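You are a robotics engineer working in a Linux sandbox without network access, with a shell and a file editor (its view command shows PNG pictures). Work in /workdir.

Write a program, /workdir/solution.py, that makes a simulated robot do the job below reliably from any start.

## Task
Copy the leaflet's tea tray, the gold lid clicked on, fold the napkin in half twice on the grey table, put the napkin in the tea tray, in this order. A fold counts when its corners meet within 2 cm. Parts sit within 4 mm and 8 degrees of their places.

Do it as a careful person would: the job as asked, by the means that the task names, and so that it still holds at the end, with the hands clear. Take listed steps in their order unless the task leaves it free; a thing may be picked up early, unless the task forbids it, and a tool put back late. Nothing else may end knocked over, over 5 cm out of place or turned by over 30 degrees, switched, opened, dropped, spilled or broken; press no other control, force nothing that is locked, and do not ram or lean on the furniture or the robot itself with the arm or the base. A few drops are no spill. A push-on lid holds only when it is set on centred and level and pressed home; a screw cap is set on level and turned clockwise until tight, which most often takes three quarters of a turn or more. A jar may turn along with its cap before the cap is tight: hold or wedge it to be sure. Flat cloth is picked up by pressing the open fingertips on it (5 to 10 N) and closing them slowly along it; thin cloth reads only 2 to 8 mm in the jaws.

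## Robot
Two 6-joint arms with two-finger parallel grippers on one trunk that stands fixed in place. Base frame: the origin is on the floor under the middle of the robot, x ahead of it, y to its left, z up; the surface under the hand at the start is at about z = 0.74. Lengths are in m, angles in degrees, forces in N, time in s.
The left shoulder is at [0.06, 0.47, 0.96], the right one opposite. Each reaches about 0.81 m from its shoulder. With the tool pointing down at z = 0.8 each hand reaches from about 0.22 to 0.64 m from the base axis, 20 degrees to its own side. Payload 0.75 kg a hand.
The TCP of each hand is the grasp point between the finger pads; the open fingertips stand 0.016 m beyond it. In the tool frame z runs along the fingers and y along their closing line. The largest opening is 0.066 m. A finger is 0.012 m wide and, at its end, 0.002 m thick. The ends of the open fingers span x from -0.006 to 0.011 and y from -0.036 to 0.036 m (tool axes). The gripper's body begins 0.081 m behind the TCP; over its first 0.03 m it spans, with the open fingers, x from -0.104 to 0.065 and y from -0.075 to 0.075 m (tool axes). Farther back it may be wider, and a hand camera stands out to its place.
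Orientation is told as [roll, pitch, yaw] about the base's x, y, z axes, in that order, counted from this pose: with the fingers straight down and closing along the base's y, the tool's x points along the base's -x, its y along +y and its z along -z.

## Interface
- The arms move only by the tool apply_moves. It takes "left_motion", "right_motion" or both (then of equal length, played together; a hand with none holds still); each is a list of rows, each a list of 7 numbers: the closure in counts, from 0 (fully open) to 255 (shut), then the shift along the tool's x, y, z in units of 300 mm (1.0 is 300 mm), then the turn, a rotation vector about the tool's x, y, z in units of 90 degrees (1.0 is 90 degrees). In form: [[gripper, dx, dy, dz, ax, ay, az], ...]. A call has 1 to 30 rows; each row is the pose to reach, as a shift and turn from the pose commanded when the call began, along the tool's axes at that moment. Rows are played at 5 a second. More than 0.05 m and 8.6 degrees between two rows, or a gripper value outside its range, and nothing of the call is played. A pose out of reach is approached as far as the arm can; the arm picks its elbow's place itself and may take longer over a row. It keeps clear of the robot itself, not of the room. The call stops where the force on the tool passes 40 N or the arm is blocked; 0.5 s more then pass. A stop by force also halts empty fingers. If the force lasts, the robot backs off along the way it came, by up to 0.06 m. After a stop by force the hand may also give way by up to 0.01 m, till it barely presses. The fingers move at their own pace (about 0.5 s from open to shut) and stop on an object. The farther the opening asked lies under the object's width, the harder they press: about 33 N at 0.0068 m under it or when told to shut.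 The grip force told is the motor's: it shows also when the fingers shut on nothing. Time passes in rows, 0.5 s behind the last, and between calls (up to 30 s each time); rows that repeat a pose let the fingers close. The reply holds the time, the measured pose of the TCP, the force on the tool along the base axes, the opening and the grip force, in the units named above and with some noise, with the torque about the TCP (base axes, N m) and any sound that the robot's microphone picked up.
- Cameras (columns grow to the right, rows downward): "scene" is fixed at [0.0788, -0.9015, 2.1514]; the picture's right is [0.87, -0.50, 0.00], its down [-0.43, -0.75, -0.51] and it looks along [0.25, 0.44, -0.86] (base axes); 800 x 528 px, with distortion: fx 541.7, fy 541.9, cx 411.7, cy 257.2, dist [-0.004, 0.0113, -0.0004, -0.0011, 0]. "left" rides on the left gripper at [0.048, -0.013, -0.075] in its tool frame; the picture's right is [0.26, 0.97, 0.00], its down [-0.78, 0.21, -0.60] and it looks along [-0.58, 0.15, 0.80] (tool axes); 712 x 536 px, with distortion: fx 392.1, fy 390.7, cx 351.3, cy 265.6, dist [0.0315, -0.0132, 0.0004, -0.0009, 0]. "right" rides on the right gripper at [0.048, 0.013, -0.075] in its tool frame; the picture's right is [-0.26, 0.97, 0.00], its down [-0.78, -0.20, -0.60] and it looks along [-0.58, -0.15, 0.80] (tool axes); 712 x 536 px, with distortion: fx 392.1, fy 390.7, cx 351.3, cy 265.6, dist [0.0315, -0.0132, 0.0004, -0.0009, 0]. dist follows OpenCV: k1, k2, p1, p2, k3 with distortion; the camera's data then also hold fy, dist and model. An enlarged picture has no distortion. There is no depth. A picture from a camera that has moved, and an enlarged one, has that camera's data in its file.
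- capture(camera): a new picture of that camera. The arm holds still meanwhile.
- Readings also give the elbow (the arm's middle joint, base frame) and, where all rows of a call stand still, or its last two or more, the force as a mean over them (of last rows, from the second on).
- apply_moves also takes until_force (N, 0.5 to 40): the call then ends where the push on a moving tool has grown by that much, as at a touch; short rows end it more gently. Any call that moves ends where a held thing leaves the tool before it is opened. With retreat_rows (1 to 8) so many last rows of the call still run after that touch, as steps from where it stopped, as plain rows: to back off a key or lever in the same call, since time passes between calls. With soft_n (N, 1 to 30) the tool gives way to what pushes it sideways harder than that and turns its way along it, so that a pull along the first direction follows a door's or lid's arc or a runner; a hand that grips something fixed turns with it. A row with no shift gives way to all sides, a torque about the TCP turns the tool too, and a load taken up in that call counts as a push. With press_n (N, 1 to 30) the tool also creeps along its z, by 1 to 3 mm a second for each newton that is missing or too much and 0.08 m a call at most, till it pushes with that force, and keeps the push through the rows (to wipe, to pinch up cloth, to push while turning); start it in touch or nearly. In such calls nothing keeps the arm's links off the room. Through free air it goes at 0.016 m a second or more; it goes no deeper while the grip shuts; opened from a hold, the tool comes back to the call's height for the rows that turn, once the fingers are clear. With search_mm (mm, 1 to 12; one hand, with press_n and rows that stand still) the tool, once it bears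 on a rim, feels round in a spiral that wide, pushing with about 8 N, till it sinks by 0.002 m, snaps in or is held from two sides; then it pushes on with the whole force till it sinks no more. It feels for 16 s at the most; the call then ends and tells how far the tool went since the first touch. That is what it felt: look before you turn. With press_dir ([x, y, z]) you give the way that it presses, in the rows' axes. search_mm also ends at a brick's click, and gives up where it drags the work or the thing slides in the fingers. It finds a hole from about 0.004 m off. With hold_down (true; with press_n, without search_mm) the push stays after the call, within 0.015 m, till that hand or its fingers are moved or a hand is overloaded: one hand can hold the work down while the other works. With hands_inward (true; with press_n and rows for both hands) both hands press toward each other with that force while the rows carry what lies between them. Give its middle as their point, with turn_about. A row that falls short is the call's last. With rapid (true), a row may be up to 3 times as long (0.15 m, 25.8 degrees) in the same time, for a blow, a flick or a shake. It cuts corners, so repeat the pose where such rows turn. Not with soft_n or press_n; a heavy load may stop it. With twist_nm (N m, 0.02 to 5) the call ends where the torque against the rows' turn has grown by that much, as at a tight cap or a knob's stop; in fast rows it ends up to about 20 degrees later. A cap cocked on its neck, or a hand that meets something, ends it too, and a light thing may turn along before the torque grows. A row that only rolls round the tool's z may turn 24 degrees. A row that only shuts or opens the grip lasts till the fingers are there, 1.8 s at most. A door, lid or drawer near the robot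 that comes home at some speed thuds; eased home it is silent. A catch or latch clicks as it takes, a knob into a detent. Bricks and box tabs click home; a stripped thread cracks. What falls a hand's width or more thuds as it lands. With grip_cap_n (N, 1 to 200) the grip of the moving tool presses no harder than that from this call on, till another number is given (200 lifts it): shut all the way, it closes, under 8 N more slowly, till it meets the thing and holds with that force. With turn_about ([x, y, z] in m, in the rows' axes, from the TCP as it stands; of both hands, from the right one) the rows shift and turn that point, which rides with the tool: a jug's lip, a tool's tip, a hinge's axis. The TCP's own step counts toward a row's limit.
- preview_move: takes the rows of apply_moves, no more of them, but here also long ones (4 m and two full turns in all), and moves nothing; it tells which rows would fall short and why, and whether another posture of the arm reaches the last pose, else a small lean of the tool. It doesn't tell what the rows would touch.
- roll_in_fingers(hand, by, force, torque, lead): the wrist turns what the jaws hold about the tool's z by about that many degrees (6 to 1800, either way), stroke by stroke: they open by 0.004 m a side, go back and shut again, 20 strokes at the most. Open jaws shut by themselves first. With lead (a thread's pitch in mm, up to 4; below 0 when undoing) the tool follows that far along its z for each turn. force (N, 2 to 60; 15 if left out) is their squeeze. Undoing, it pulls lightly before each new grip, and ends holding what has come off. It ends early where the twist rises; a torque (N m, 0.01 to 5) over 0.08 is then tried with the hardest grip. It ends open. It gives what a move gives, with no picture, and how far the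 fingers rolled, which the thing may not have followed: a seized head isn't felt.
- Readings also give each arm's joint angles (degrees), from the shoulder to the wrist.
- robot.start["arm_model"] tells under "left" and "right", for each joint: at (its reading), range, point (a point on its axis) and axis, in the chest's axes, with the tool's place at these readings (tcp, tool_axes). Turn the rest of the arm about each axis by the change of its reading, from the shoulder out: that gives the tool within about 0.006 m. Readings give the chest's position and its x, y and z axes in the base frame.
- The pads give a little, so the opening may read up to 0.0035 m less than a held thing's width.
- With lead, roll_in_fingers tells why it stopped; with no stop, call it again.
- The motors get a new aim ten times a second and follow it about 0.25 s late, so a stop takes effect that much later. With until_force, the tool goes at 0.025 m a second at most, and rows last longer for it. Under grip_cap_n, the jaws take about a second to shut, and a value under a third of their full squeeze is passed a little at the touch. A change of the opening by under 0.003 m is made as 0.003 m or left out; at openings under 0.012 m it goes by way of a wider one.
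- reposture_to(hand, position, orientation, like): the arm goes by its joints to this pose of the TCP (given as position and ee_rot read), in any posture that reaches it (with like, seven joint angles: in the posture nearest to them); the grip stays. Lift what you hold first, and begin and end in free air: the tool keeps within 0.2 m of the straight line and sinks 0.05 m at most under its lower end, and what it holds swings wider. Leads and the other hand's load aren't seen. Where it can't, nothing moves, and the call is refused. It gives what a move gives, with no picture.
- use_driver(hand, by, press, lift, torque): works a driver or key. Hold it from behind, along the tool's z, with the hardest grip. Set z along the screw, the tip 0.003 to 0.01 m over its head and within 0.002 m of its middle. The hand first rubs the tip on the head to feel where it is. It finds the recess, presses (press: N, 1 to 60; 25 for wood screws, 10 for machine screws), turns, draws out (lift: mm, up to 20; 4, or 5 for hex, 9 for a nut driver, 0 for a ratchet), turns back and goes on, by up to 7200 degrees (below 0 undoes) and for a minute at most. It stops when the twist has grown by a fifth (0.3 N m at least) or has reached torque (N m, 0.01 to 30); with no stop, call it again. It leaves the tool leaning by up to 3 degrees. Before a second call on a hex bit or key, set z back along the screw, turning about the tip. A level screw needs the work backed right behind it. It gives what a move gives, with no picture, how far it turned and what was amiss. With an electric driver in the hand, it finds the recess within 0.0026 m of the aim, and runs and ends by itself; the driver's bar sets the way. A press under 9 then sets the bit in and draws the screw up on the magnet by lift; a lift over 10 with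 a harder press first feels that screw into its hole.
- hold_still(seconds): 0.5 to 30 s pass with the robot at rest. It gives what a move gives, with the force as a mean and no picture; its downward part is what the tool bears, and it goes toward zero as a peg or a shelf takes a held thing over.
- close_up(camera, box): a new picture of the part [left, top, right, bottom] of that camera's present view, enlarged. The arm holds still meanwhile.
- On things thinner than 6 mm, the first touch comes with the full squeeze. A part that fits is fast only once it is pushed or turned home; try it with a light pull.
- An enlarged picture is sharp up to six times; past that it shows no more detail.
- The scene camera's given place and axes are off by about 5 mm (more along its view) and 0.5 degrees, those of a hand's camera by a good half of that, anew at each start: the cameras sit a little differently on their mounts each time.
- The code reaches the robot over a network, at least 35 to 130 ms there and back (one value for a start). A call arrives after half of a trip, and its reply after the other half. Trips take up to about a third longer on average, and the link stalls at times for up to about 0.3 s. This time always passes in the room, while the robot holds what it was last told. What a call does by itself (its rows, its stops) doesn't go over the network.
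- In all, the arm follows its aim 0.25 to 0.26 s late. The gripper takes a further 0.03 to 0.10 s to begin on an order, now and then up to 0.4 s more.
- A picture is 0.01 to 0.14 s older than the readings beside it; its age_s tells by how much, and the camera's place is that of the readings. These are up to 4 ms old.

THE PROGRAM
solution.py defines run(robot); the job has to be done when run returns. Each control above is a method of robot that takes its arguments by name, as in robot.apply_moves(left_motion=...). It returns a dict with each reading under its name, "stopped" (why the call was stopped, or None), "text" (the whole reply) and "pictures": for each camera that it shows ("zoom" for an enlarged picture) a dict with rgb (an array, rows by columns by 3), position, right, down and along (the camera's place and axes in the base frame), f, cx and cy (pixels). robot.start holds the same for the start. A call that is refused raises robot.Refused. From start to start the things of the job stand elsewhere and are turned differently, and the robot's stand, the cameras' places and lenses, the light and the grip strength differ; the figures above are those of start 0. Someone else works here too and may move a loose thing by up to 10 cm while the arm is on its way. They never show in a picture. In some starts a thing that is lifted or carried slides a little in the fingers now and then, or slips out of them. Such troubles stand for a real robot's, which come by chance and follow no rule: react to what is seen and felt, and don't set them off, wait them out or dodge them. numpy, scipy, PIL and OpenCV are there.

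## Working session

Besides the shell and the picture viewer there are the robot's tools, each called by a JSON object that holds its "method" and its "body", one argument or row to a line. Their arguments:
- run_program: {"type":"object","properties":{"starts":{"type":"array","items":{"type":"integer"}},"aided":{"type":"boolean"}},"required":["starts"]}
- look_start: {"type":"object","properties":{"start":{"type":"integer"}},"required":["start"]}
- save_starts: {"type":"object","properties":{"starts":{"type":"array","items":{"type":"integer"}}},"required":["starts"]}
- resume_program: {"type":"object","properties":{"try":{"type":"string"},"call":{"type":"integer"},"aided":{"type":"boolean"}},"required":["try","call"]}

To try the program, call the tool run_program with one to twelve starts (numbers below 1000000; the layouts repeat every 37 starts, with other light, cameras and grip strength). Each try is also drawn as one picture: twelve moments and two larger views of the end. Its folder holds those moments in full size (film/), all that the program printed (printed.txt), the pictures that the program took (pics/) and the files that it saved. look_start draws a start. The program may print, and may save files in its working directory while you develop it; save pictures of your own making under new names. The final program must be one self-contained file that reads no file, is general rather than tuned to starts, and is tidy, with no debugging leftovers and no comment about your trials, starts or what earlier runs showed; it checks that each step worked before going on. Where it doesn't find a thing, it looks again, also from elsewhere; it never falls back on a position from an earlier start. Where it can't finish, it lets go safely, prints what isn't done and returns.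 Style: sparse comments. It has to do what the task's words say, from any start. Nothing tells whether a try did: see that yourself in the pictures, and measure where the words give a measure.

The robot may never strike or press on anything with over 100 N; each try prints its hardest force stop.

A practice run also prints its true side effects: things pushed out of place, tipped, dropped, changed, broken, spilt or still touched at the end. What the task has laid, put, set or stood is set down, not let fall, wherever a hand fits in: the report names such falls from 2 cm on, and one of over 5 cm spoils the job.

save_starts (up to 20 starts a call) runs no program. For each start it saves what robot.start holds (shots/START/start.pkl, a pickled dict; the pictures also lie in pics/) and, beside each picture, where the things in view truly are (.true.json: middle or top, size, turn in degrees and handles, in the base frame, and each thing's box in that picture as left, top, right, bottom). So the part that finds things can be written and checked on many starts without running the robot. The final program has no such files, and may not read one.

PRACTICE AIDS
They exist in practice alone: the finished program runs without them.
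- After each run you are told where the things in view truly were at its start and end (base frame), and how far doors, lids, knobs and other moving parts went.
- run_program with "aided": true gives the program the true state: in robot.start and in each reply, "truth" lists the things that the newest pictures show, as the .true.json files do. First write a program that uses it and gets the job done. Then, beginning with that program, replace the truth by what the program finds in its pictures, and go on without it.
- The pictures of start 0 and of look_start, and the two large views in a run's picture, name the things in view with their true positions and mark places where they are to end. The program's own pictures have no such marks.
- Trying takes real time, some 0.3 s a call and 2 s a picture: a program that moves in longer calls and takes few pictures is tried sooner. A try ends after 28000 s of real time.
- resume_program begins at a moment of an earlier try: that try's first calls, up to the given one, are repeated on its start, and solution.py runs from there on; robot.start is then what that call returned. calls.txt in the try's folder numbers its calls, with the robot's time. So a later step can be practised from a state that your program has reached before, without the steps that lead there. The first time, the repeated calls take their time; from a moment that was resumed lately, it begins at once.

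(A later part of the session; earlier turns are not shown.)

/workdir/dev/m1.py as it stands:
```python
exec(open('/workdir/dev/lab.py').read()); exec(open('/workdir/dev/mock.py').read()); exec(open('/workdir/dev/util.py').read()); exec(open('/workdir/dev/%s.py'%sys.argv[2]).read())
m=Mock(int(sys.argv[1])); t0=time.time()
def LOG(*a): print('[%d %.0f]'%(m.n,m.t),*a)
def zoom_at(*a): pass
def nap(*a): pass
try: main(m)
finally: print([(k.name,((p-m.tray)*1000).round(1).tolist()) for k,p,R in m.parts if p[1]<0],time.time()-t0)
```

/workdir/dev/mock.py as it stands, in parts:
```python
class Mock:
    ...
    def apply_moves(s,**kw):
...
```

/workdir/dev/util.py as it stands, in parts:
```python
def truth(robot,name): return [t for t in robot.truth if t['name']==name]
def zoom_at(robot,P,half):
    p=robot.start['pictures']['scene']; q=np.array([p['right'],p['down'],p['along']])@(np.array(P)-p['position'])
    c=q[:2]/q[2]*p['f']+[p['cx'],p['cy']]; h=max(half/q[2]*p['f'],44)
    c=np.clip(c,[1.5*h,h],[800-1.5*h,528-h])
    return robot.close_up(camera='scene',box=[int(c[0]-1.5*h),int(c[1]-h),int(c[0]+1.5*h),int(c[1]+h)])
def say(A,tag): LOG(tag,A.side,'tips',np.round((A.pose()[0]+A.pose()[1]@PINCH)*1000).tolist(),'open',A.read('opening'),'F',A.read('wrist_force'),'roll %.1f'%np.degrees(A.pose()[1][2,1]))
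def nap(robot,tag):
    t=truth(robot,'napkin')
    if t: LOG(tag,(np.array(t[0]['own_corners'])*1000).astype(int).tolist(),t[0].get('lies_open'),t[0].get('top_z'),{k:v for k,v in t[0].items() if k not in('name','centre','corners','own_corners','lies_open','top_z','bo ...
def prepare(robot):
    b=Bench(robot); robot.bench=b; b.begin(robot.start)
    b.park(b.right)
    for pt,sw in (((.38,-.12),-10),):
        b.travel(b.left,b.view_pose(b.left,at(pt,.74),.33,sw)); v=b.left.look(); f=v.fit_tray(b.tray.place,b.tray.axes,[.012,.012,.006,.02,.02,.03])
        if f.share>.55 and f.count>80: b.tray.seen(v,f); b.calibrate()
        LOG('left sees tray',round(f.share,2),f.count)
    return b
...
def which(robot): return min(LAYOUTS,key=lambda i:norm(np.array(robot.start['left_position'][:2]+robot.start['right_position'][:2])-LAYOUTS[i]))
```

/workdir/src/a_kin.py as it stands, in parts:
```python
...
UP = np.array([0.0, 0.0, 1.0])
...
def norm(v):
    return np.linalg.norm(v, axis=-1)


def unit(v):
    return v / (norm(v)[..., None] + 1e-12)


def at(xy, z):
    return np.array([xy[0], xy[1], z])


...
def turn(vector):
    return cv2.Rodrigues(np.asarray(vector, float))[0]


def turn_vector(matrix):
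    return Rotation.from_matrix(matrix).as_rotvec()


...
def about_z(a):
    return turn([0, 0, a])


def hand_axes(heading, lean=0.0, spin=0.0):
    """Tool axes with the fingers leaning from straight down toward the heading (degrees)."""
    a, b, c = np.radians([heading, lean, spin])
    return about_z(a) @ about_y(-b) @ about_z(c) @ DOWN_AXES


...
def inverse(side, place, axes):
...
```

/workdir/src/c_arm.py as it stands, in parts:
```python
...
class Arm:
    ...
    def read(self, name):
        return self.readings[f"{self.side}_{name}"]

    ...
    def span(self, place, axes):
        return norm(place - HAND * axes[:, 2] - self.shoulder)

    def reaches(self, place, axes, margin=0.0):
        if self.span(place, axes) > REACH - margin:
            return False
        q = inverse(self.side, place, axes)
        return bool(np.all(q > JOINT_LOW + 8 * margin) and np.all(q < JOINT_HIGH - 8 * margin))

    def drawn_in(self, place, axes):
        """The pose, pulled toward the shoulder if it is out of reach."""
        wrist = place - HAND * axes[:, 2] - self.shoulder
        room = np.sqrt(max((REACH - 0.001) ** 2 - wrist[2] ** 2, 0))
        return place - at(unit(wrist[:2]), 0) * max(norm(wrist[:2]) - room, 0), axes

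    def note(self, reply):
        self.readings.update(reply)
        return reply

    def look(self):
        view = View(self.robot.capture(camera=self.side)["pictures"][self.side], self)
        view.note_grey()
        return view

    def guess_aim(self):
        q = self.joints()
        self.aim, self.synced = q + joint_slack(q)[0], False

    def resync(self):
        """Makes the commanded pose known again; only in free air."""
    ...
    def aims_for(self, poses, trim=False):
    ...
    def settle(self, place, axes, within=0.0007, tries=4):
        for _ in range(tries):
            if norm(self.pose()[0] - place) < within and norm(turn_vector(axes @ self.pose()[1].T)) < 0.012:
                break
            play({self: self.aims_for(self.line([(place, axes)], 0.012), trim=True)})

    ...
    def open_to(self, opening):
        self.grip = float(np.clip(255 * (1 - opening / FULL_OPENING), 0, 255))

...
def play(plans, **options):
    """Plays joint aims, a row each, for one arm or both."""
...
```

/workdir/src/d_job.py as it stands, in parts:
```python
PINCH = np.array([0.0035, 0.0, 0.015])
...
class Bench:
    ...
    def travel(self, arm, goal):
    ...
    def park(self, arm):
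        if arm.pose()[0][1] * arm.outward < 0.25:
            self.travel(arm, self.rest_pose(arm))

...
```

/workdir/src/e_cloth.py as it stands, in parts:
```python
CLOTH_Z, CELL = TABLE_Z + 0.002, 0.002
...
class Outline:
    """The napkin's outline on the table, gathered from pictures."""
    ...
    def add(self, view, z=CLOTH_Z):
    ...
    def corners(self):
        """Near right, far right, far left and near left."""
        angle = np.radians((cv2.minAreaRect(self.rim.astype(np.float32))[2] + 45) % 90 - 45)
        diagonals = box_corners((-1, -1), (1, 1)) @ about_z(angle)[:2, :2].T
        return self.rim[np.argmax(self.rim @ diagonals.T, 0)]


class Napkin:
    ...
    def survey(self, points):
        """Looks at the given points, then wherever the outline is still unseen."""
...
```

View /workdir/dev/n009.jpg

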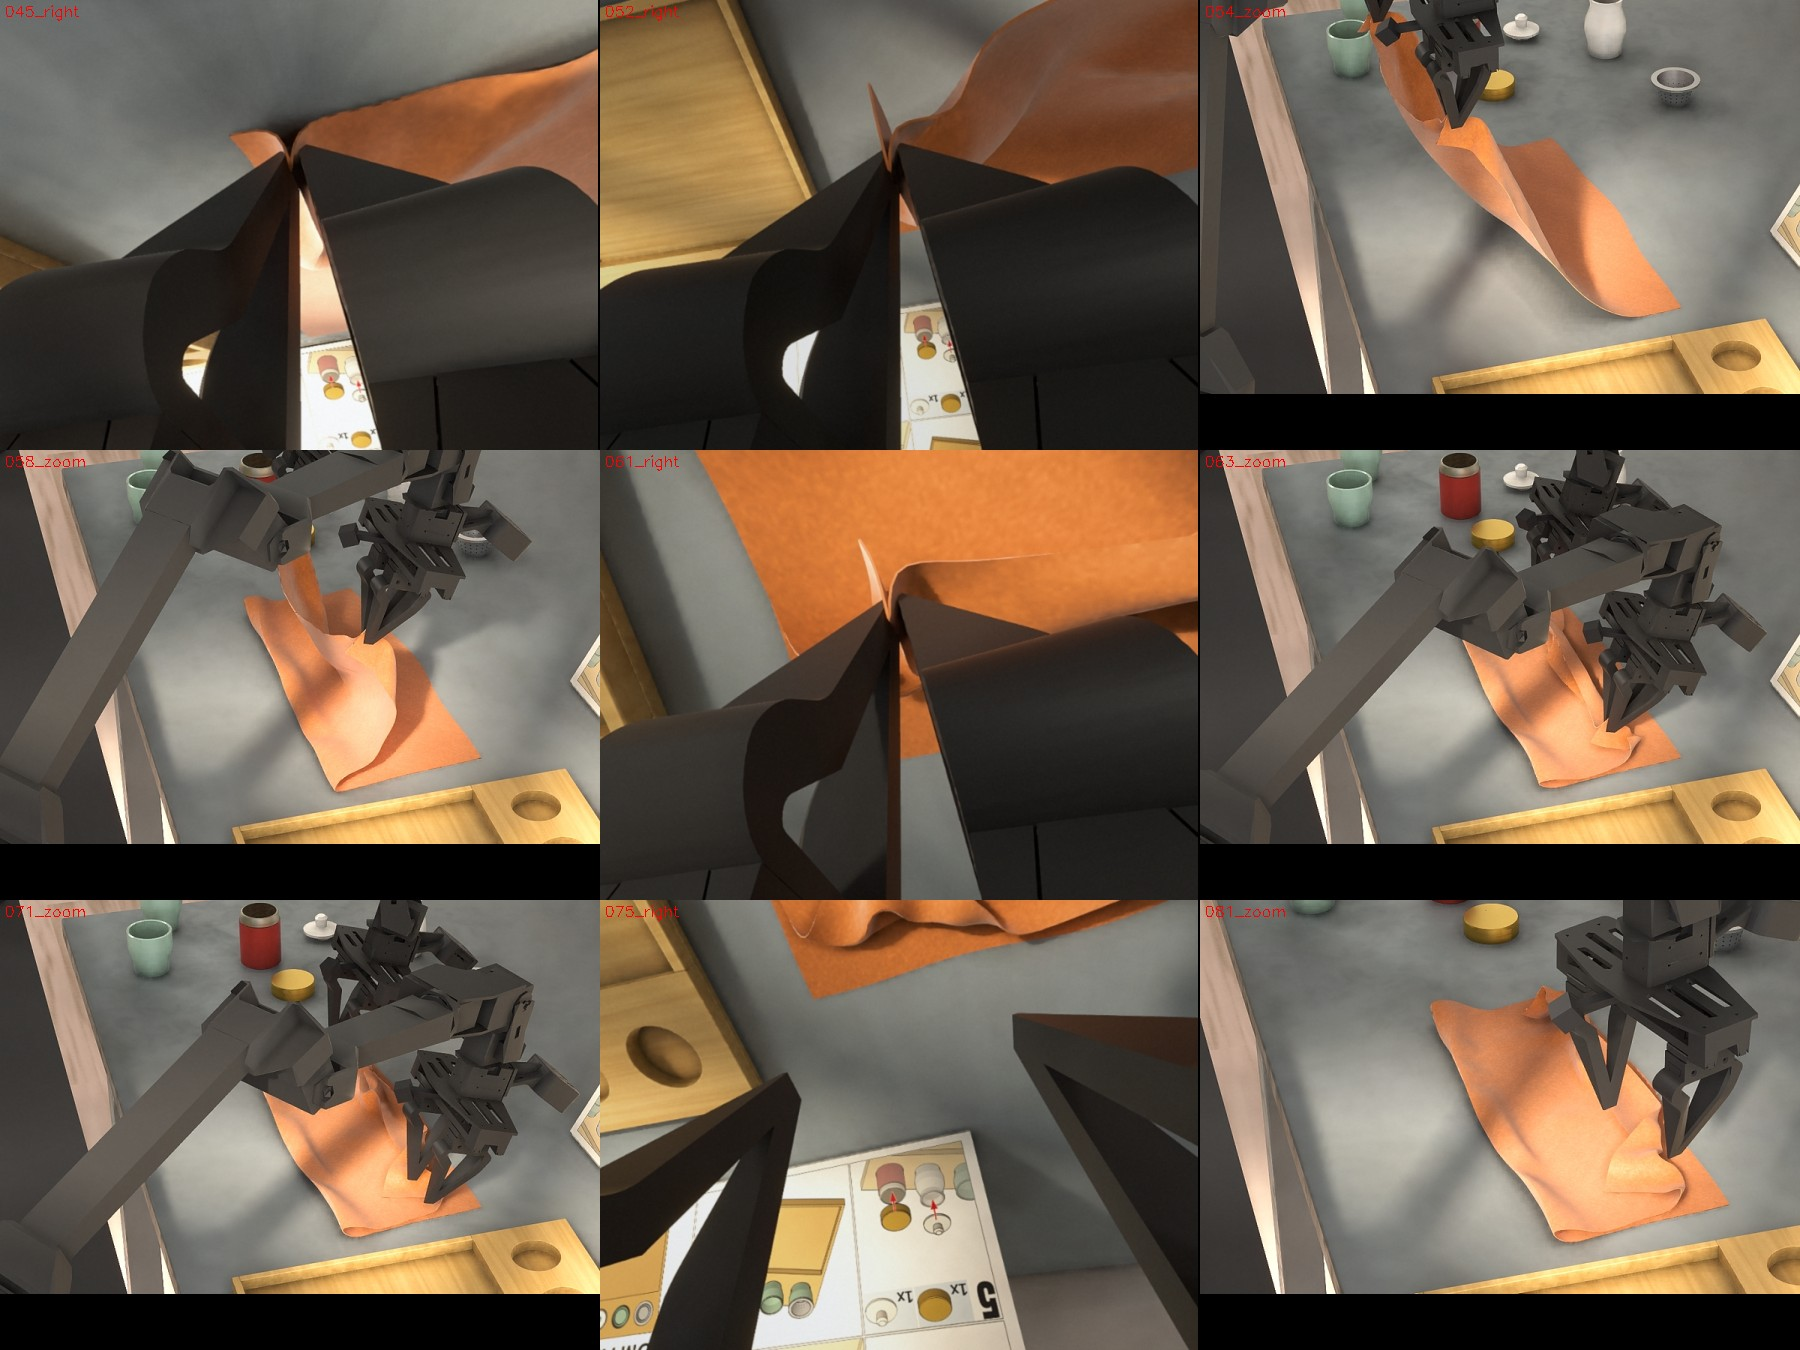

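```bash
cd /workdir && cat > dev/cl.py <<'EOF'
def tips(arm): p,a=arm.pose(); return p+a@PINCH
def go(arms,stops,step=.02):
    now={a:(tips(a),a.pose()[1]) for a in arms}; poses={a:[] for a in arms}
    for k,stop in enumerate(stops):
        rot={a:turn_vector(stop[a][1]@now[a][1].T) for a in arms}
        n=int(max(max(norm(stop[a][0]-now[a][0])/step,np.degrees(norm(rot[a]))/4) for a in arms))+1
        sh=np.arange(1,n+1)/n
        if k==len(stops)-1: sh=np.r_[sh[:-1],1-.4/n,1-.1/n,1]
        for a in arms:
            for s in sh:
                ax=turn(s*rot[a])@now[a][1]; p=now[a][0]+s*(stop[a][0]-now[a][0])-ax@PINCH
                if not a.reaches(p,ax): LOG('   out of reach',a.side,(p*1000).round(),round(a.span(p,ax),3),np.degrees(inverse(a.side,p,ax)).round())
                poses[a].append(a.drawn_in(p,ax))
        now=stop
    return play({a:a.aims_for(poses[a]) for a in arms})
def corners_from(N,arm,cs,mid):
    o=Outline(N.bench); o.add(arm.look()); out=[]
    for c in cs:
        near=o.rim[norm(o.rim-c)<.05]; f=None
        if len(near):
            f=near[np.argmax(near@(c-mid))]
            if norm(f-c)>.04 or np.any(norm(o.unseen-f)<.008): f=None
        LOG('  corner',None if f is None else ((f-c)*1000).round()); out.append(c if f is None else f)
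    return np.array(out)
def gaps(robot,tag):
    t=truth(robot,'napkin')
    if t and 'own_corners' in t[0]:
        k=np.array(t[0]['own_corners'])*1000; LOG(tag,'GAPS',[(k[j]-k[i]).round().astype(int).tolist() for i,j in((0,3),(1,2),(0,1),(3,2))],'open',t[0].get('lies_open'),'top',t[0].get('top_z'))
def pinch(robot,P,AX,op,force,shift=None):
    arms=list(P)
    for a in arms: a.open_to(op)
    go(arms,[{a:(at(P[a],CLOTH_Z+.03),AX[a]) for a in arms},{a:(at(P[a],CLOTH_Z+.009),AX[a]) for a in arms}],.015)
    for a in arms: a.settle(at(P[a],CLOTH_Z+.008)-AX[a]@PINCH,AX[a],.002,2); say(a,'over')
    rows={}
    for a in arms:
        rows[a.side+'_motion']=[[float(a.grip+(255-a.grip)*t),*(AX[a].T@(np.zeros(3) if shift is None else shift)*t/.3).tolist(),0,0,0] for t in np.r_[[0]*8,np.linspace(0,1,14),1,1,1]]; a.grip=255.
    arms[0].note(robot.apply_moves(**rows,press_n=force,press_dir=unit(sum(AX[a].T@-UP for a in arms)).round(3).tolist()))
    for a in arms: a.guess_aim(); say(a,'pinched')
    go(arms,[{a:(at(P[a]+(0 if shift is None else shift[:2]),CLOTH_Z+.025),AX[a]) for a in arms}],.008)
    for a in arms: a.resync(); say(a,'lifted')
def release(arms):
    for w in (.012,.025,.04,.055):
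        for a in arms: a.open_to(w)
        play({a:[a.aim] for a in arms})
EOF
cat > dev/t_mid.py <<'EOF'
# opening 1, fold 2 mode, opening 2, force 2
VARIANT={6:(.05,'one',.066,8),12:(.066,'two',.066,8),23:(.05,'two',.05,10),25:(.066,'one',.066,14)}
def main(robot):
    b=prepare(robot); N=Napkin(b); R,L=b.right,b.left
    op,mode,op2,f2=VARIANT[which(robot)]
    c=N.survey([(.45,.1),(.45,-.1)]).corners(); LOG('corners',(c*1000).round().tolist()); nap(robot,'truth')
    u=unit(c[1]+c[2]-c[0]-c[3]); v=np.array([-u[1],u[0]]); hd=np.degrees(np.arctan2(u[1],u[0])); U,V=at(u,0),at(v,0)
    arms=[R,L]; S={R:1,L:-1}; C={R:c[:2],L:c[2:]}; AX={}; P={}
    b.park(L); b.park(R)
    for a in arms:
        s=S[a]; AX[a]=hand_axes(hd+s*90,15); a.open_to(.066)
        b.travel(a,(at(C[a].mean(0)-s*v*.0,.89)-hand_axes(hd+s*90,5)@PINCH,hand_axes(hd+s*90,5))); a.resync()
        P[a]=corners_from(N,a,C[a],c.mean(0)).mean(0)+s*v*.022
    def show(tag,arms,where):
        for a in arms: say(a,tag); a.look()
        zoom_at(robot,at(where,.78),.2); gaps(robot,tag)
    pinch(robot,P,AX,op,7); mid=(P[R]+P[L])/2; half=norm(P[L]-P[R])/2
    H=.1715-op/2
    go(arms,[{a:(at(P[a],.74+H/2),AX[a]) for a in arms}],.012); show('half',arms,mid)
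    go(arms,[{a:(at(P[a],.74+H+.02),AX[a]) for a in arms}],.012); show('hang',arms,mid)
    y0=np.clip(mid[1],0.0,.04); xe=.315
    pose=lambda x,z:{a:(np.array([x,y0-S[a]*half,.74+z]),hand_axes(S[a]*90,15)) for a in arms}
    go(arms,[pose(xe+H+.05,H+.02)],.012)
    go(arms,[pose(xe+H+.01,H-.01),pose(xe+H*.5,H*.5)],.01); show('laying',arms,(.4,y0))
    go(arms,[pose(xe,.012)],.01); show('laid',arms,(.4,y0))
    release(arms); go(arms,[pose(xe-.01,.05),pose(xe+.05,.14)],.012); show('free',arms,(.4,y0)); nap(robot,'fold 1')
    c=N.survey([(.38,y0+.1),(.38,y0-.1)]).corners(); LOG('corners',(c*1000).round().tolist())
    b.park(L); b.park(R); zoom_at(robot,(.38,y0,.75),.16)
    v=unit(c[2]+c[3]-c[0]-c[1]); u=np.array([v[1],-v[0]]); hd=np.degrees(np.arctan2(u[1],u[0])); mid=c.mean(0); w=(c[1]+c[2]-c[0]-c[3])@u/2; LOG('width',w)
    if mode=='one': arms=[R]; off={R:0}; lean={R:20}
    else: arms=[R,L]; off={R:-w/2+.022,L:w/2-.022}; lean={R:35,L:8}
    P={a:mid+u*off[a] for a in arms}; AX={a:hand_axes(hd,lean[a]) for a in arms}
    for a in arms: a.open_to(op2); b.travel(a,(at(P[a],.80)-AX[a]@PINCH,AX[a])); a.resync()
    pinch(robot,P,AX,op2,f2); H=.1715-op2/2
    go(arms,[{a:(at(P[a],.74+H/2),AX[a]) for a in arms}],.012); show('half',arms,mid)
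    go(arms,[{a:(at(P[a],.74+H+.02),AX[a]) for a in arms}],.012); show('hang',arms,mid)
    ye=max(y0+.06-H-.05,b.tray.place[1]+.15+.05)
    pose=lambda y,z:{a:(np.array([mid[0]+off[a],y,.74+z]),hand_axes(0,lean[a])) for a in arms}
    go(arms,[pose(ye+H+.05,H+.02)],.012)
    go(arms,[pose(ye+H+.01,H-.01),pose(ye+H*.5,H*.5)],.01); show('laying',arms,(.38,ye+.08))
    go(arms,[pose(ye,.014)],.01); show('laid',arms,(.38,ye+.08))
    release(arms); go(arms,[pose(ye-.01,.05),pose(ye,.12)],.012)
    b.park(R); b.park(L); zoom_at(robot,(.38,ye+.06,.75),.12); gaps(robot,'end'); nap(robot,'end')
    N.survey([(.38,ye+.06)])
EOF
cat dev/mk.sh; cat dev/cl.py >> dev/util.py; python dev/m1.py 23 t_mid 2>&1 | grep -v MOCK | tail -72; dev/mk.sh t_mid
```

```text
#!/bin/bash
cd /workdir; cat src/[a-e]_*.py dev/rec.py dev/util.py dev/$1.py > solution.py; python -c "import ast;ast.parse(open('solution.py').read())"
[82 197]    out of reach left [583.  43. 899.] 0.669 [-41.  67.  11.   5.  96. -40.]
[82 197]    out of reach left [588.  35. 897.] 0.677 [-41.  67.  11.   5.  95. -40.]
[82 197]    out of reach left [594.  28. 894.] 0.685 [-41.  68.  11.   5.  95. -40.]
[82 197]    out of reach left [599.  20. 892.] 0.693 [-41.  68.  11.   5.  95. -41.]
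[82 197]    out of reach left [599.  12. 886.] 0.697 [-42.  69.  11.   5.  94. -41.]
[82 197]    out of reach left [599.   5. 880.] 0.701 [-42.  69.  11.   5.  94. -42.]
[82 197]    out of reach left [599.  -3. 875.] 0.705 [-43.  70.  11.   5.  93. -42.]
[82 197]    out of reach left [599. -10. 869.] 0.709 [-43.  70.  11.   5.  93. -43.]
[82 197]    out of reach left [599. -18. 863.] 0.714 [-44.  71.  11.   6.  92. -43.]
[82 197]    out of reach left [599. -25. 857.] 0.718 [-44.  71.  11.   6.  92. -44.]
[82 197]    out of reach left [599. -33. 852.] 0.723 [-45.  72.  11.   6.  91. -44.]
[82 197]    out of reach left [599. -41. 846.] 0.727 [-45.  72.  11.   6.  91. -45.]
[82 197]    out of reach left [599. -48. 840.] 0.732 [-45.  73.  11.   6.  90. -45.]
[82 197]    out of reach left [599. -56. 834.] 0.737 [-46.  73.  11.   6.  90. -46.]
[82 197]    out of reach left [599. -60. 831.] 0.74 [-46.  73.  11.   6.  90. -46.]
[82 197]    out of reach left [599. -62. 829.] 0.741 [-46.  74.  11.   6.  90. -46.]
[82 197]    out of reach left [599. -63. 829.] 0.742 [-46.  74.  11.   6.  90. -46.]
[83 208] laying right tips [305.0, -63.0, 813.0] open 0.0 F [0, 0, 0] roll -0.0
[84 208] laying left tips [497.0, 42.0, 813.0] open 0.0 F [0, 0, 0] roll -0.0
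[85 208]    out of reach left [503.  34. 826.] 0.606 [-46.  71.  15.   6.  89. -46.]
[85 208]    out of reach left [507.  25. 823.] 0.614 [-47.  73.  11.   6.  90. -46.]
[85 208]    out of reach left [512.  17. 820.] 0.623 [-47.  73.  11.   6.  90. -47.]
[85 208]    out of reach left [517.   9. 818.] 0.632 [-47.  74.  11.   6.  90. -47.]
[85 208]    out of reach left [521.   1. 815.] 0.641 [-47.  74.  11.   6.  89. -47.]
[85 208]    out of reach left [526.  -7. 812.] 0.649 [-47.  74.  11.   6.  89. -47.]
[85 208]    out of reach left [530. -15. 810.] 0.658 [-48.  75.  11.   6.  89. -47.]
[85 208]    out of reach left [535. -23. 807.] 0.667 [-48.  75.  11.   6.  88. -48.]
[85 208]    out of reach left [539. -31. 804.] 0.676 [-48.  75.  11.   6.  88. -48.]
[85 208]    out of reach left [544. -39. 802.] 0.685 [-48.  75.  11.   6.  88. -48.]
[85 208]    out of reach left [549. -47. 799.] 0.694 [-48.  76.  11.   6.  88. -48.]
[85 208]    out of reach left [553. -56. 796.] 0.703 [-48.  76.  11.   6.  87. -48.]
[85 208]    out of reach left [558. -64. 794.] 0.712 [-49.  76.  11.   6.  87. -49.]
[85 208]    out of reach left [562. -72. 791.] 0.721 [-49.  76.  11.   6.  87. -49.]
[85 208]    out of reach left [567. -80. 788.] 0.73 [-49.  77.  11.   6.  87. -49.]
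[85 208]    out of reach left [571. -88. 785.] 0.739 [-49.  77.  11.   6.  87. -49.]
[85 208]    out of reach left [576. -96. 783.] 0.748 [-49.  77.  11.   6.  86. -49.]
[85 208]    out of reach left [ 581. -104.  780.] 0.757 [-49.  77.  11.   6.  86. -49.]
[85 208]    out of reach left [ 585. -112.  777.] 0.766 [-49.  78.  11.   6.  86. -50.]
[85 208]    out of reach left [ 590. -120.  775.] 0.775 [-50.  78.  11.   6.  86. -50.]
[85 208]    out of reach left [ 594. -128.  772.] 0.784 [-50.  78.  11.   6.  86. -50.]
[85 208]    out of reach left [ 597. -133.  770.] 0.789 [-50.  78.  11.   6.  85. -50.]
[85 208]    out of reach left [ 598. -136.  770.] 0.792 [-50.  78.  11.   6.  85. -50.]
[85 208]    out of reach left [ 599. -136.  769.] 0.793 [-50.  78.  11.   6.  85. -50.]
[86 219] laid right tips [305.0, -136.0, 754.0] open 0.0 F [0, 0, 0] roll -0.0
[87 219] laid left tips [471.0, 13.0, 754.0] open 0.0 F [0, 0, 0] roll -0.0
[92 225]    out of reach left [479.   5. 771.] 0.608 [-50.  78.  11.   6.  86. -50.]
[92 225]    out of reach left [486.  -4. 773.] 0.62 [-50.  78.  11.   6.  86. -50.]
[92 225]    out of reach left [493. -13. 775.] 0.631 [-50.  78.  11.   6.  86. -50.]
[92 225]    out of reach left [501. -22. 777.] 0.642 [-50.  77.  11.   6.  86. -50.]
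[92 225]    out of reach left [508. -31. 779.] 0.654 [-50.  77.  11.   6.  86. -50.]
[92 225]    out of reach left [515. -40. 781.] 0.665 [-50.  77.  11.   6.  87. -50.]
[92 225]    out of reach left [522. -49. 783.] 0.677 [-50.  77.  11.   6.  87. -50.]
[92 225]    out of reach left [529. -58. 785.] 0.688 [-50.  77.  11.   6.  87. -50.]
[92 225]    out of reach left [536. -67. 787.] 0.699 [-50.  77.  11.   6.  87. -50.]
[92 225]    out of reach left [543. -75. 789.] 0.711 [-50.  77.  11.   6.  87. -50.]
[92 225]    out of reach left [550. -84. 791.] 0.722 [-50.  76.  11.   6.  87. -50.]
[92 225]    out of reach left [557. -93. 793.] 0.733 [-50.  76.  11.   6.  87. -50.]
[92 225]    out of reach left [ 564. -102.  795.] 0.745 [-50.  76.  11.   6.  87. -50.]
[92 225]    out of reach left [ 571. -111.  797.] 0.756 [-50.  76.  11.   6.  88. -50.]
[92 225]    out of reach left [ 578. -120.  799.] 0.768 [-50.  76.  11.   6.  88. -50.]
[92 225]    out of reach left [ 585. -129.  801.] 0.779 [-50.  76.  11.   6.  88. -50.]
[92 225]    out of reach left [ 592. -138.  803.] 0.79 [-50.  76.  11.   6.  88. -50.]
[92 225]    out of reach left [ 599. -147.  805.] 0.802 [-50.  76.  11.   6.  88. -50.]
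[92 225]    out of reach left [ 599. -145.  817.] 0.801 [-50.  75.  11.   6.  89. -50.]
[92 225]    out of reach left [ 599. -143.  829.] 0.801 [-50.  74.  11.   6.  90. -50.]
[92 225]    out of reach left [ 599. -142.  840.] 0.801 [-50.  73.  11.   6.  90. -50.]
[92 225]    out of reach left [ 599. -140.  852.] 0.801 [-50.  72.  11.   6.  91. -50.]
[92 225]    out of reach left [ 599. -138.  864.] 0.801 [-50.  71.  11.   6.  92. -49.]
[92 225]    out of reach left [ 599. -137.  871.] 0.801 [-50.  71.  11.   6.  93. -49.]
[92 225]    out of reach left [ 599. -137.  874.] 0.801 [-50.  71.  11.   6.  93. -49.]
[92 225]    out of reach left [ 599. -136.  875.] 0.801 [-50.  71.  11.   6.  93. -49.]
[] 15.814656257629395
```

```bash
cd /workdir && python - <<'EOF'
s=open('dev/t_mid.py').read()
a=s.index("    ye=max(y0+.06")
s=s[:a]+'''    if mode=='one':
        ye=max(-.07,b.tray.place[1]+.15+.05); where=(mid[0],ye+.08)
        pose=lambda d,z:{R:(np.array([mid[0],ye+d,.74+z]),hand_axes(0,20) if d<.03 else turn([-(d-.03)*-3,0,0])@hand_axes(0,20))}
    else:
        where=(.41,.03)
        for t in (30,60,90):
            go(arms,[{a:(at(mid+(np.array([.41,.03])-mid)*t/90,.74+H+.02)+about_z(np.radians(t))@[off[a],0,0],hand_axes(t,lean[a]-(a is L)*t/4)) for a in arms}],.012)
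        pose=lambda d,z:{a:(np.array([.325+d,.03+off[a],.74+z]),hand_axes(90,35 if a is R else -22)) for a in arms}
    go(arms,[pose(H+.05,H+.02)],.012)
    go(arms,[pose(H+.01,H-.01),pose(H*.5,H*.5)],.01); show('laying',arms,where)
    go(arms,[pose(0,.014)],.01); show('laid',arms,where)
    release(arms); go(arms,[pose(-.01,.05),pose(0,.12)],.012)
    b.park(R); b.park(L); zoom_at(robot,at(where,.75),.12); gaps(robot,'end'); nap(robot,'end')
    N.survey([where])
'''
s=s.replace("LOG('width',w)","LOG('width',w)\n    if w>.25: w=.17; mid=np.array([.385,y0])")
s=s.replace("y0=np.clip(mid[1],0.0,.04)","y0=max(.03,b.tray.place[1]+.15+.19)")
open('dev/t_mid.py','w').write(s)
EOF
for n in 23 12 25; do python dev/m1.py $n t_mid 2>&1 | grep -v MOCK | grep -i 'reach\|Error\|Trouble' | awk 'NR%4==1' | head -12; echo; done; dev/mk.sh t_mid
```

```text
(no output)
```

{"method": "run_program", "body": {
  "starts": [6,12,23,25],
  "aided": true
}}

```text
start 6: the program ran to its end; ended at 158 s after 99 calls; force stops 0; side effects: none; picture: runs/014_start6/film.png
truly, at the start (base frame, m): small tea cup middle [0.439, 0.49, 0.767], turned 136.0 degrees; small tea cup middle [0.44, 0.367, 0.767], turned 85.0 degrees; honey pot middle [0.538, 0.397, 0.777], turned -128.0 degrees; honey pot lid middle [0.505, 0.241, 0.754], turned -75.0 degrees; tea caddy middle [0.678, 0.195, 0.773], turned -123.0 degrees; tea strainer middle [0.661, 0.328, 0.754], turned 150.0 degrees; caddy lid middle [0.342, 0.22, 0.748], turned -1.0 degrees; napkin middle [0.44, -0.038, 0.74], its own corners [[0.256, 0.131, 0.741], [0.274, -0.212, 0.741], [0.615, -0.201, 0.741], [0.597, 0.142, 0.741]], 100% lying open; grey table top [0.585, -0.04, 0.74], turned -90.0 degrees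; tea tray top [0.396, -0.385, 0.746], turned -90.0 degrees; tea tray middle [0.44, -0.385, 0.749], turned -90.0 degrees
truly, at the end (base frame, m): small tea cup middle [0.439, 0.49, 0.767], turned 136.0 degrees; honey pot middle [0.538, 0.397, 0.777], turned -128.0 degrees; honey pot lid middle [0.505, 0.241, 0.754], turned -75.0 degrees; tea caddy middle [0.678, 0.195, 0.773], turned -123.0 degrees; tea strainer middle [0.661, 0.328, 0.754], turned 150.0 degrees; caddy lid middle [0.344, 0.228, 0.748], turned -6.0 degrees; napkin middle [0.428, -0.01, 0.75], its own corners [[0.461, 0.133, 0.741], [0.371, 0.047, 0.741], [0.505, 0.051, 0.741], [0.505, 0.079, 0.741]], 28% lying open; grey table top [0.585, -0.04, 0.74], turned -90.0 degrees; tea tray top [0.396, -0.385, 0.746], turned -90.0 degrees; tea tray middle [0.44, -0.385, 0.749], turned -90.0 degrees; tea tray leaflet middle [0.777, -0.391, 0.873], turned -89.0 degrees

start 12: the program ran to its end; ended at 180 s after 111 calls; force stops 0; side effects: none; picture: runs/014_start12/film.png
truly, at the start (base frame, m): small tea cup middle [0.302, 0.528, 0.767], turned -171.0 degrees; small tea cup middle [0.642, 0.343, 0.767], turned 64.0 degrees; honey pot middle [0.728, 0.306, 0.777], turned -121.0 degrees; honey pot lid middle [0.284, 0.393, 0.754], turned 155.0 degrees; tea caddy middle [0.428, 0.483, 0.773], turned 168.0 degrees; tea strainer middle [0.464, 0.576, 0.754], turned -94.0 degrees; caddy lid middle [0.5, 0.399, 0.748], turned -68.0 degrees; napkin middle [0.458, 0.088, 0.74], its own corners [[0.283, 0.267, 0.741], [0.283, -0.077, 0.741], [0.624, -0.084, 0.741], [0.625, 0.26, 0.741]], 100% lying open; grey table top [0.585, 0.06, 0.74], turned -90.0 degrees; tea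 tray top [0.396, -0.285, 0.746], turned -90.0 degrees; tea tray middle [0.44, -0.285, 0.749], turned -90.0 degrees
truly, at the end (base frame, m): small tea cup middle [0.302, 0.528, 0.767], turned -171.0 degrees; small tea cup middle [0.642, 0.343, 0.767], turned 64.0 degrees; honey pot middle [0.728, 0.306, 0.777], turned -121.0 degrees; honey pot lid middle [0.284, 0.393, 0.754], turned 155.0 degrees; tea caddy middle [0.428, 0.483, 0.773], turned 168.0 degrees; tea strainer middle [0.464, 0.576, 0.754], turned -94.0 degrees; caddy lid middle [0.5, 0.399, 0.748], turned -68.0 degrees; napkin middle [0.383, 0.024, 0.749], its own corners [[0.459, 0.095, 0.741], [0.442, 0.049, 0.748], [0.477, 0.099, 0.746], [0.42, 0.081, 0.741]], 26% lying open; grey table top [0.585, 0.06, 0.74], turned -90.0 degrees; tea tray top [0.396, -0.285, 0.746], turned -90.0 degrees; tea tray middle [0.44, -0.285, 0.749], turned -90.0 degrees; tea tray leaflet middle [0.783, -0.22, 0.873], turned -79.0 degrees

start 23: the program ran to its end; ended at 189 s after 112 calls; force stops 0; side effects: none; picture: runs/014_start23/film.png
truly, at the start (base frame, m): small tea cup middle [0.355, 0.498, 0.767], turned 168.0 degrees; small tea cup middle [0.322, 0.388, 0.767], turned -18.0 degrees; honey pot middle [0.629, 0.349, 0.777], turned 114.0 degrees; honey pot lid middle [0.542, 0.418, 0.754], turned 65.0 degrees; tea caddy middle [0.454, 0.376, 0.773], turned 179.0 degrees; tea strainer middle [0.671, 0.21, 0.754], turned 6.0 degrees; caddy lid middle [0.473, 0.291, 0.748], turned 139.0 degrees; napkin middle [0.458, -0.01, 0.74], its own corners [[0.268, 0.152, 0.741], [0.298, -0.19, 0.741], [0.639, -0.166, 0.741], [0.608, 0.176, 0.741]], 100% lying open; grey table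 top [0.585, -0.04, 0.74], turned -90.0 degrees; tea tray top [0.396, -0.385, 0.746], turned -90.0 degrees; tea tray middle [0.44, -0.385, 0.749], turned -90.0 degrees
truly, at the end (base frame, m): small tea cup middle [0.355, 0.498, 0.767], turned 168.0 degrees; small tea cup middle [0.322, 0.388, 0.767], turned -18.0 degrees; honey pot middle [0.629, 0.349, 0.777], turned 114.0 degrees; honey pot lid middle [0.542, 0.418, 0.754], turned 65.0 degrees; tea caddy middle [0.454, 0.376, 0.773], turned 179.0 degrees; tea strainer middle [0.671, 0.21, 0.754], turned 6.0 degrees; caddy lid middle [0.473, 0.291, 0.748], turned 139.0 degrees; napkin middle [0.398, 0.015, 0.747], its own corners [[0.462, 0.056, 0.741], [0.521, 0.025, 0.741], [0.486, 0.109, 0.741], [0.446, 0.098, 0.741]], 31% lying open; grey table top [0.585, -0.04, 0.74], turned -90.0 degrees; tea tray top [0.396, -0.385, 0.746], turned -90.0 degrees; tea tray middle [0.44, -0.385, 0.749], turned -90.0 degrees; tea tray leaflet middle [0.778, -0.286, 0.873], turned -86.0 degrees

start 25: the program ran to its end; ended at 182 s after 99 calls; force stops 0; side effects: none; picture: runs/014_start25/film.png
truly, at the start (base frame, m): small tea cup middle [0.75, 0.423, 0.767], turned 6.0 degrees; small tea cup middle [0.28, 0.491, 0.767], turned -76.0 degrees; honey pot middle [0.469, 0.502, 0.777], turned -83.0 degrees; honey pot lid middle [0.433, 0.327, 0.754], turned -111.0 degrees; tea caddy middle [0.527, 0.408, 0.773], turned 157.0 degrees; tea strainer middle [0.685, 0.221, 0.754], turned 158.0 degrees; caddy lid middle [0.281, 0.384, 0.748], turned 122.0 degrees; napkin middle [0.486, 0.039, 0.74], its own corners [[0.321, 0.227, 0.741], [0.302, -0.116, 0.741], [0.642, -0.142, 0.741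], [0.662, 0.201, 0.741]], 100% lying open; grey table top [0.585, 0.01, 0.74], turned -90.0 degrees; tea tray top [0.396, -0.335, 0.746], turned -90.0 degrees; tea tray middle [0.44, -0.335, 0.749], turned -90.0 degrees
truly, at the end (base frame, m): small tea cup middle [0.75, 0.423, 0.767], turned 6.0 degrees; small tea cup middle [0.28, 0.491, 0.767], turned -76.0 degrees; honey pot middle [0.469, 0.502, 0.777], turned -83.0 degrees; honey pot lid middle [0.433, 0.327, 0.754], turned -111.0 degrees; tea caddy middle [0.527, 0.408, 0.773], turned 157.0 degrees; tea strainer middle [0.685, 0.221, 0.754], turned 158.0 degrees; caddy lid middle [0.281, 0.384, 0.748], turned 122.0 degrees; napkin middle [0.371, 0.011, 0.75], its own corners [[0.429, 0.108, 0.748], [0.403, 0.056, 0.741], [0.374, 0.079, 0.741], [0.45, 0.099, 0.742]], 26% lying open; grey table top [0.585, 0.01, 0.74], turned -90.0 degrees; tea tray top [0.396, -0.335, 0.746], turned -90.0 degrees; tea tray middle [0.44, -0.335, 0.749], turned -90.0 degrees; tea tray leaflet middle [0.775, -0.332, 0.873], turned -85.0 degrees
```

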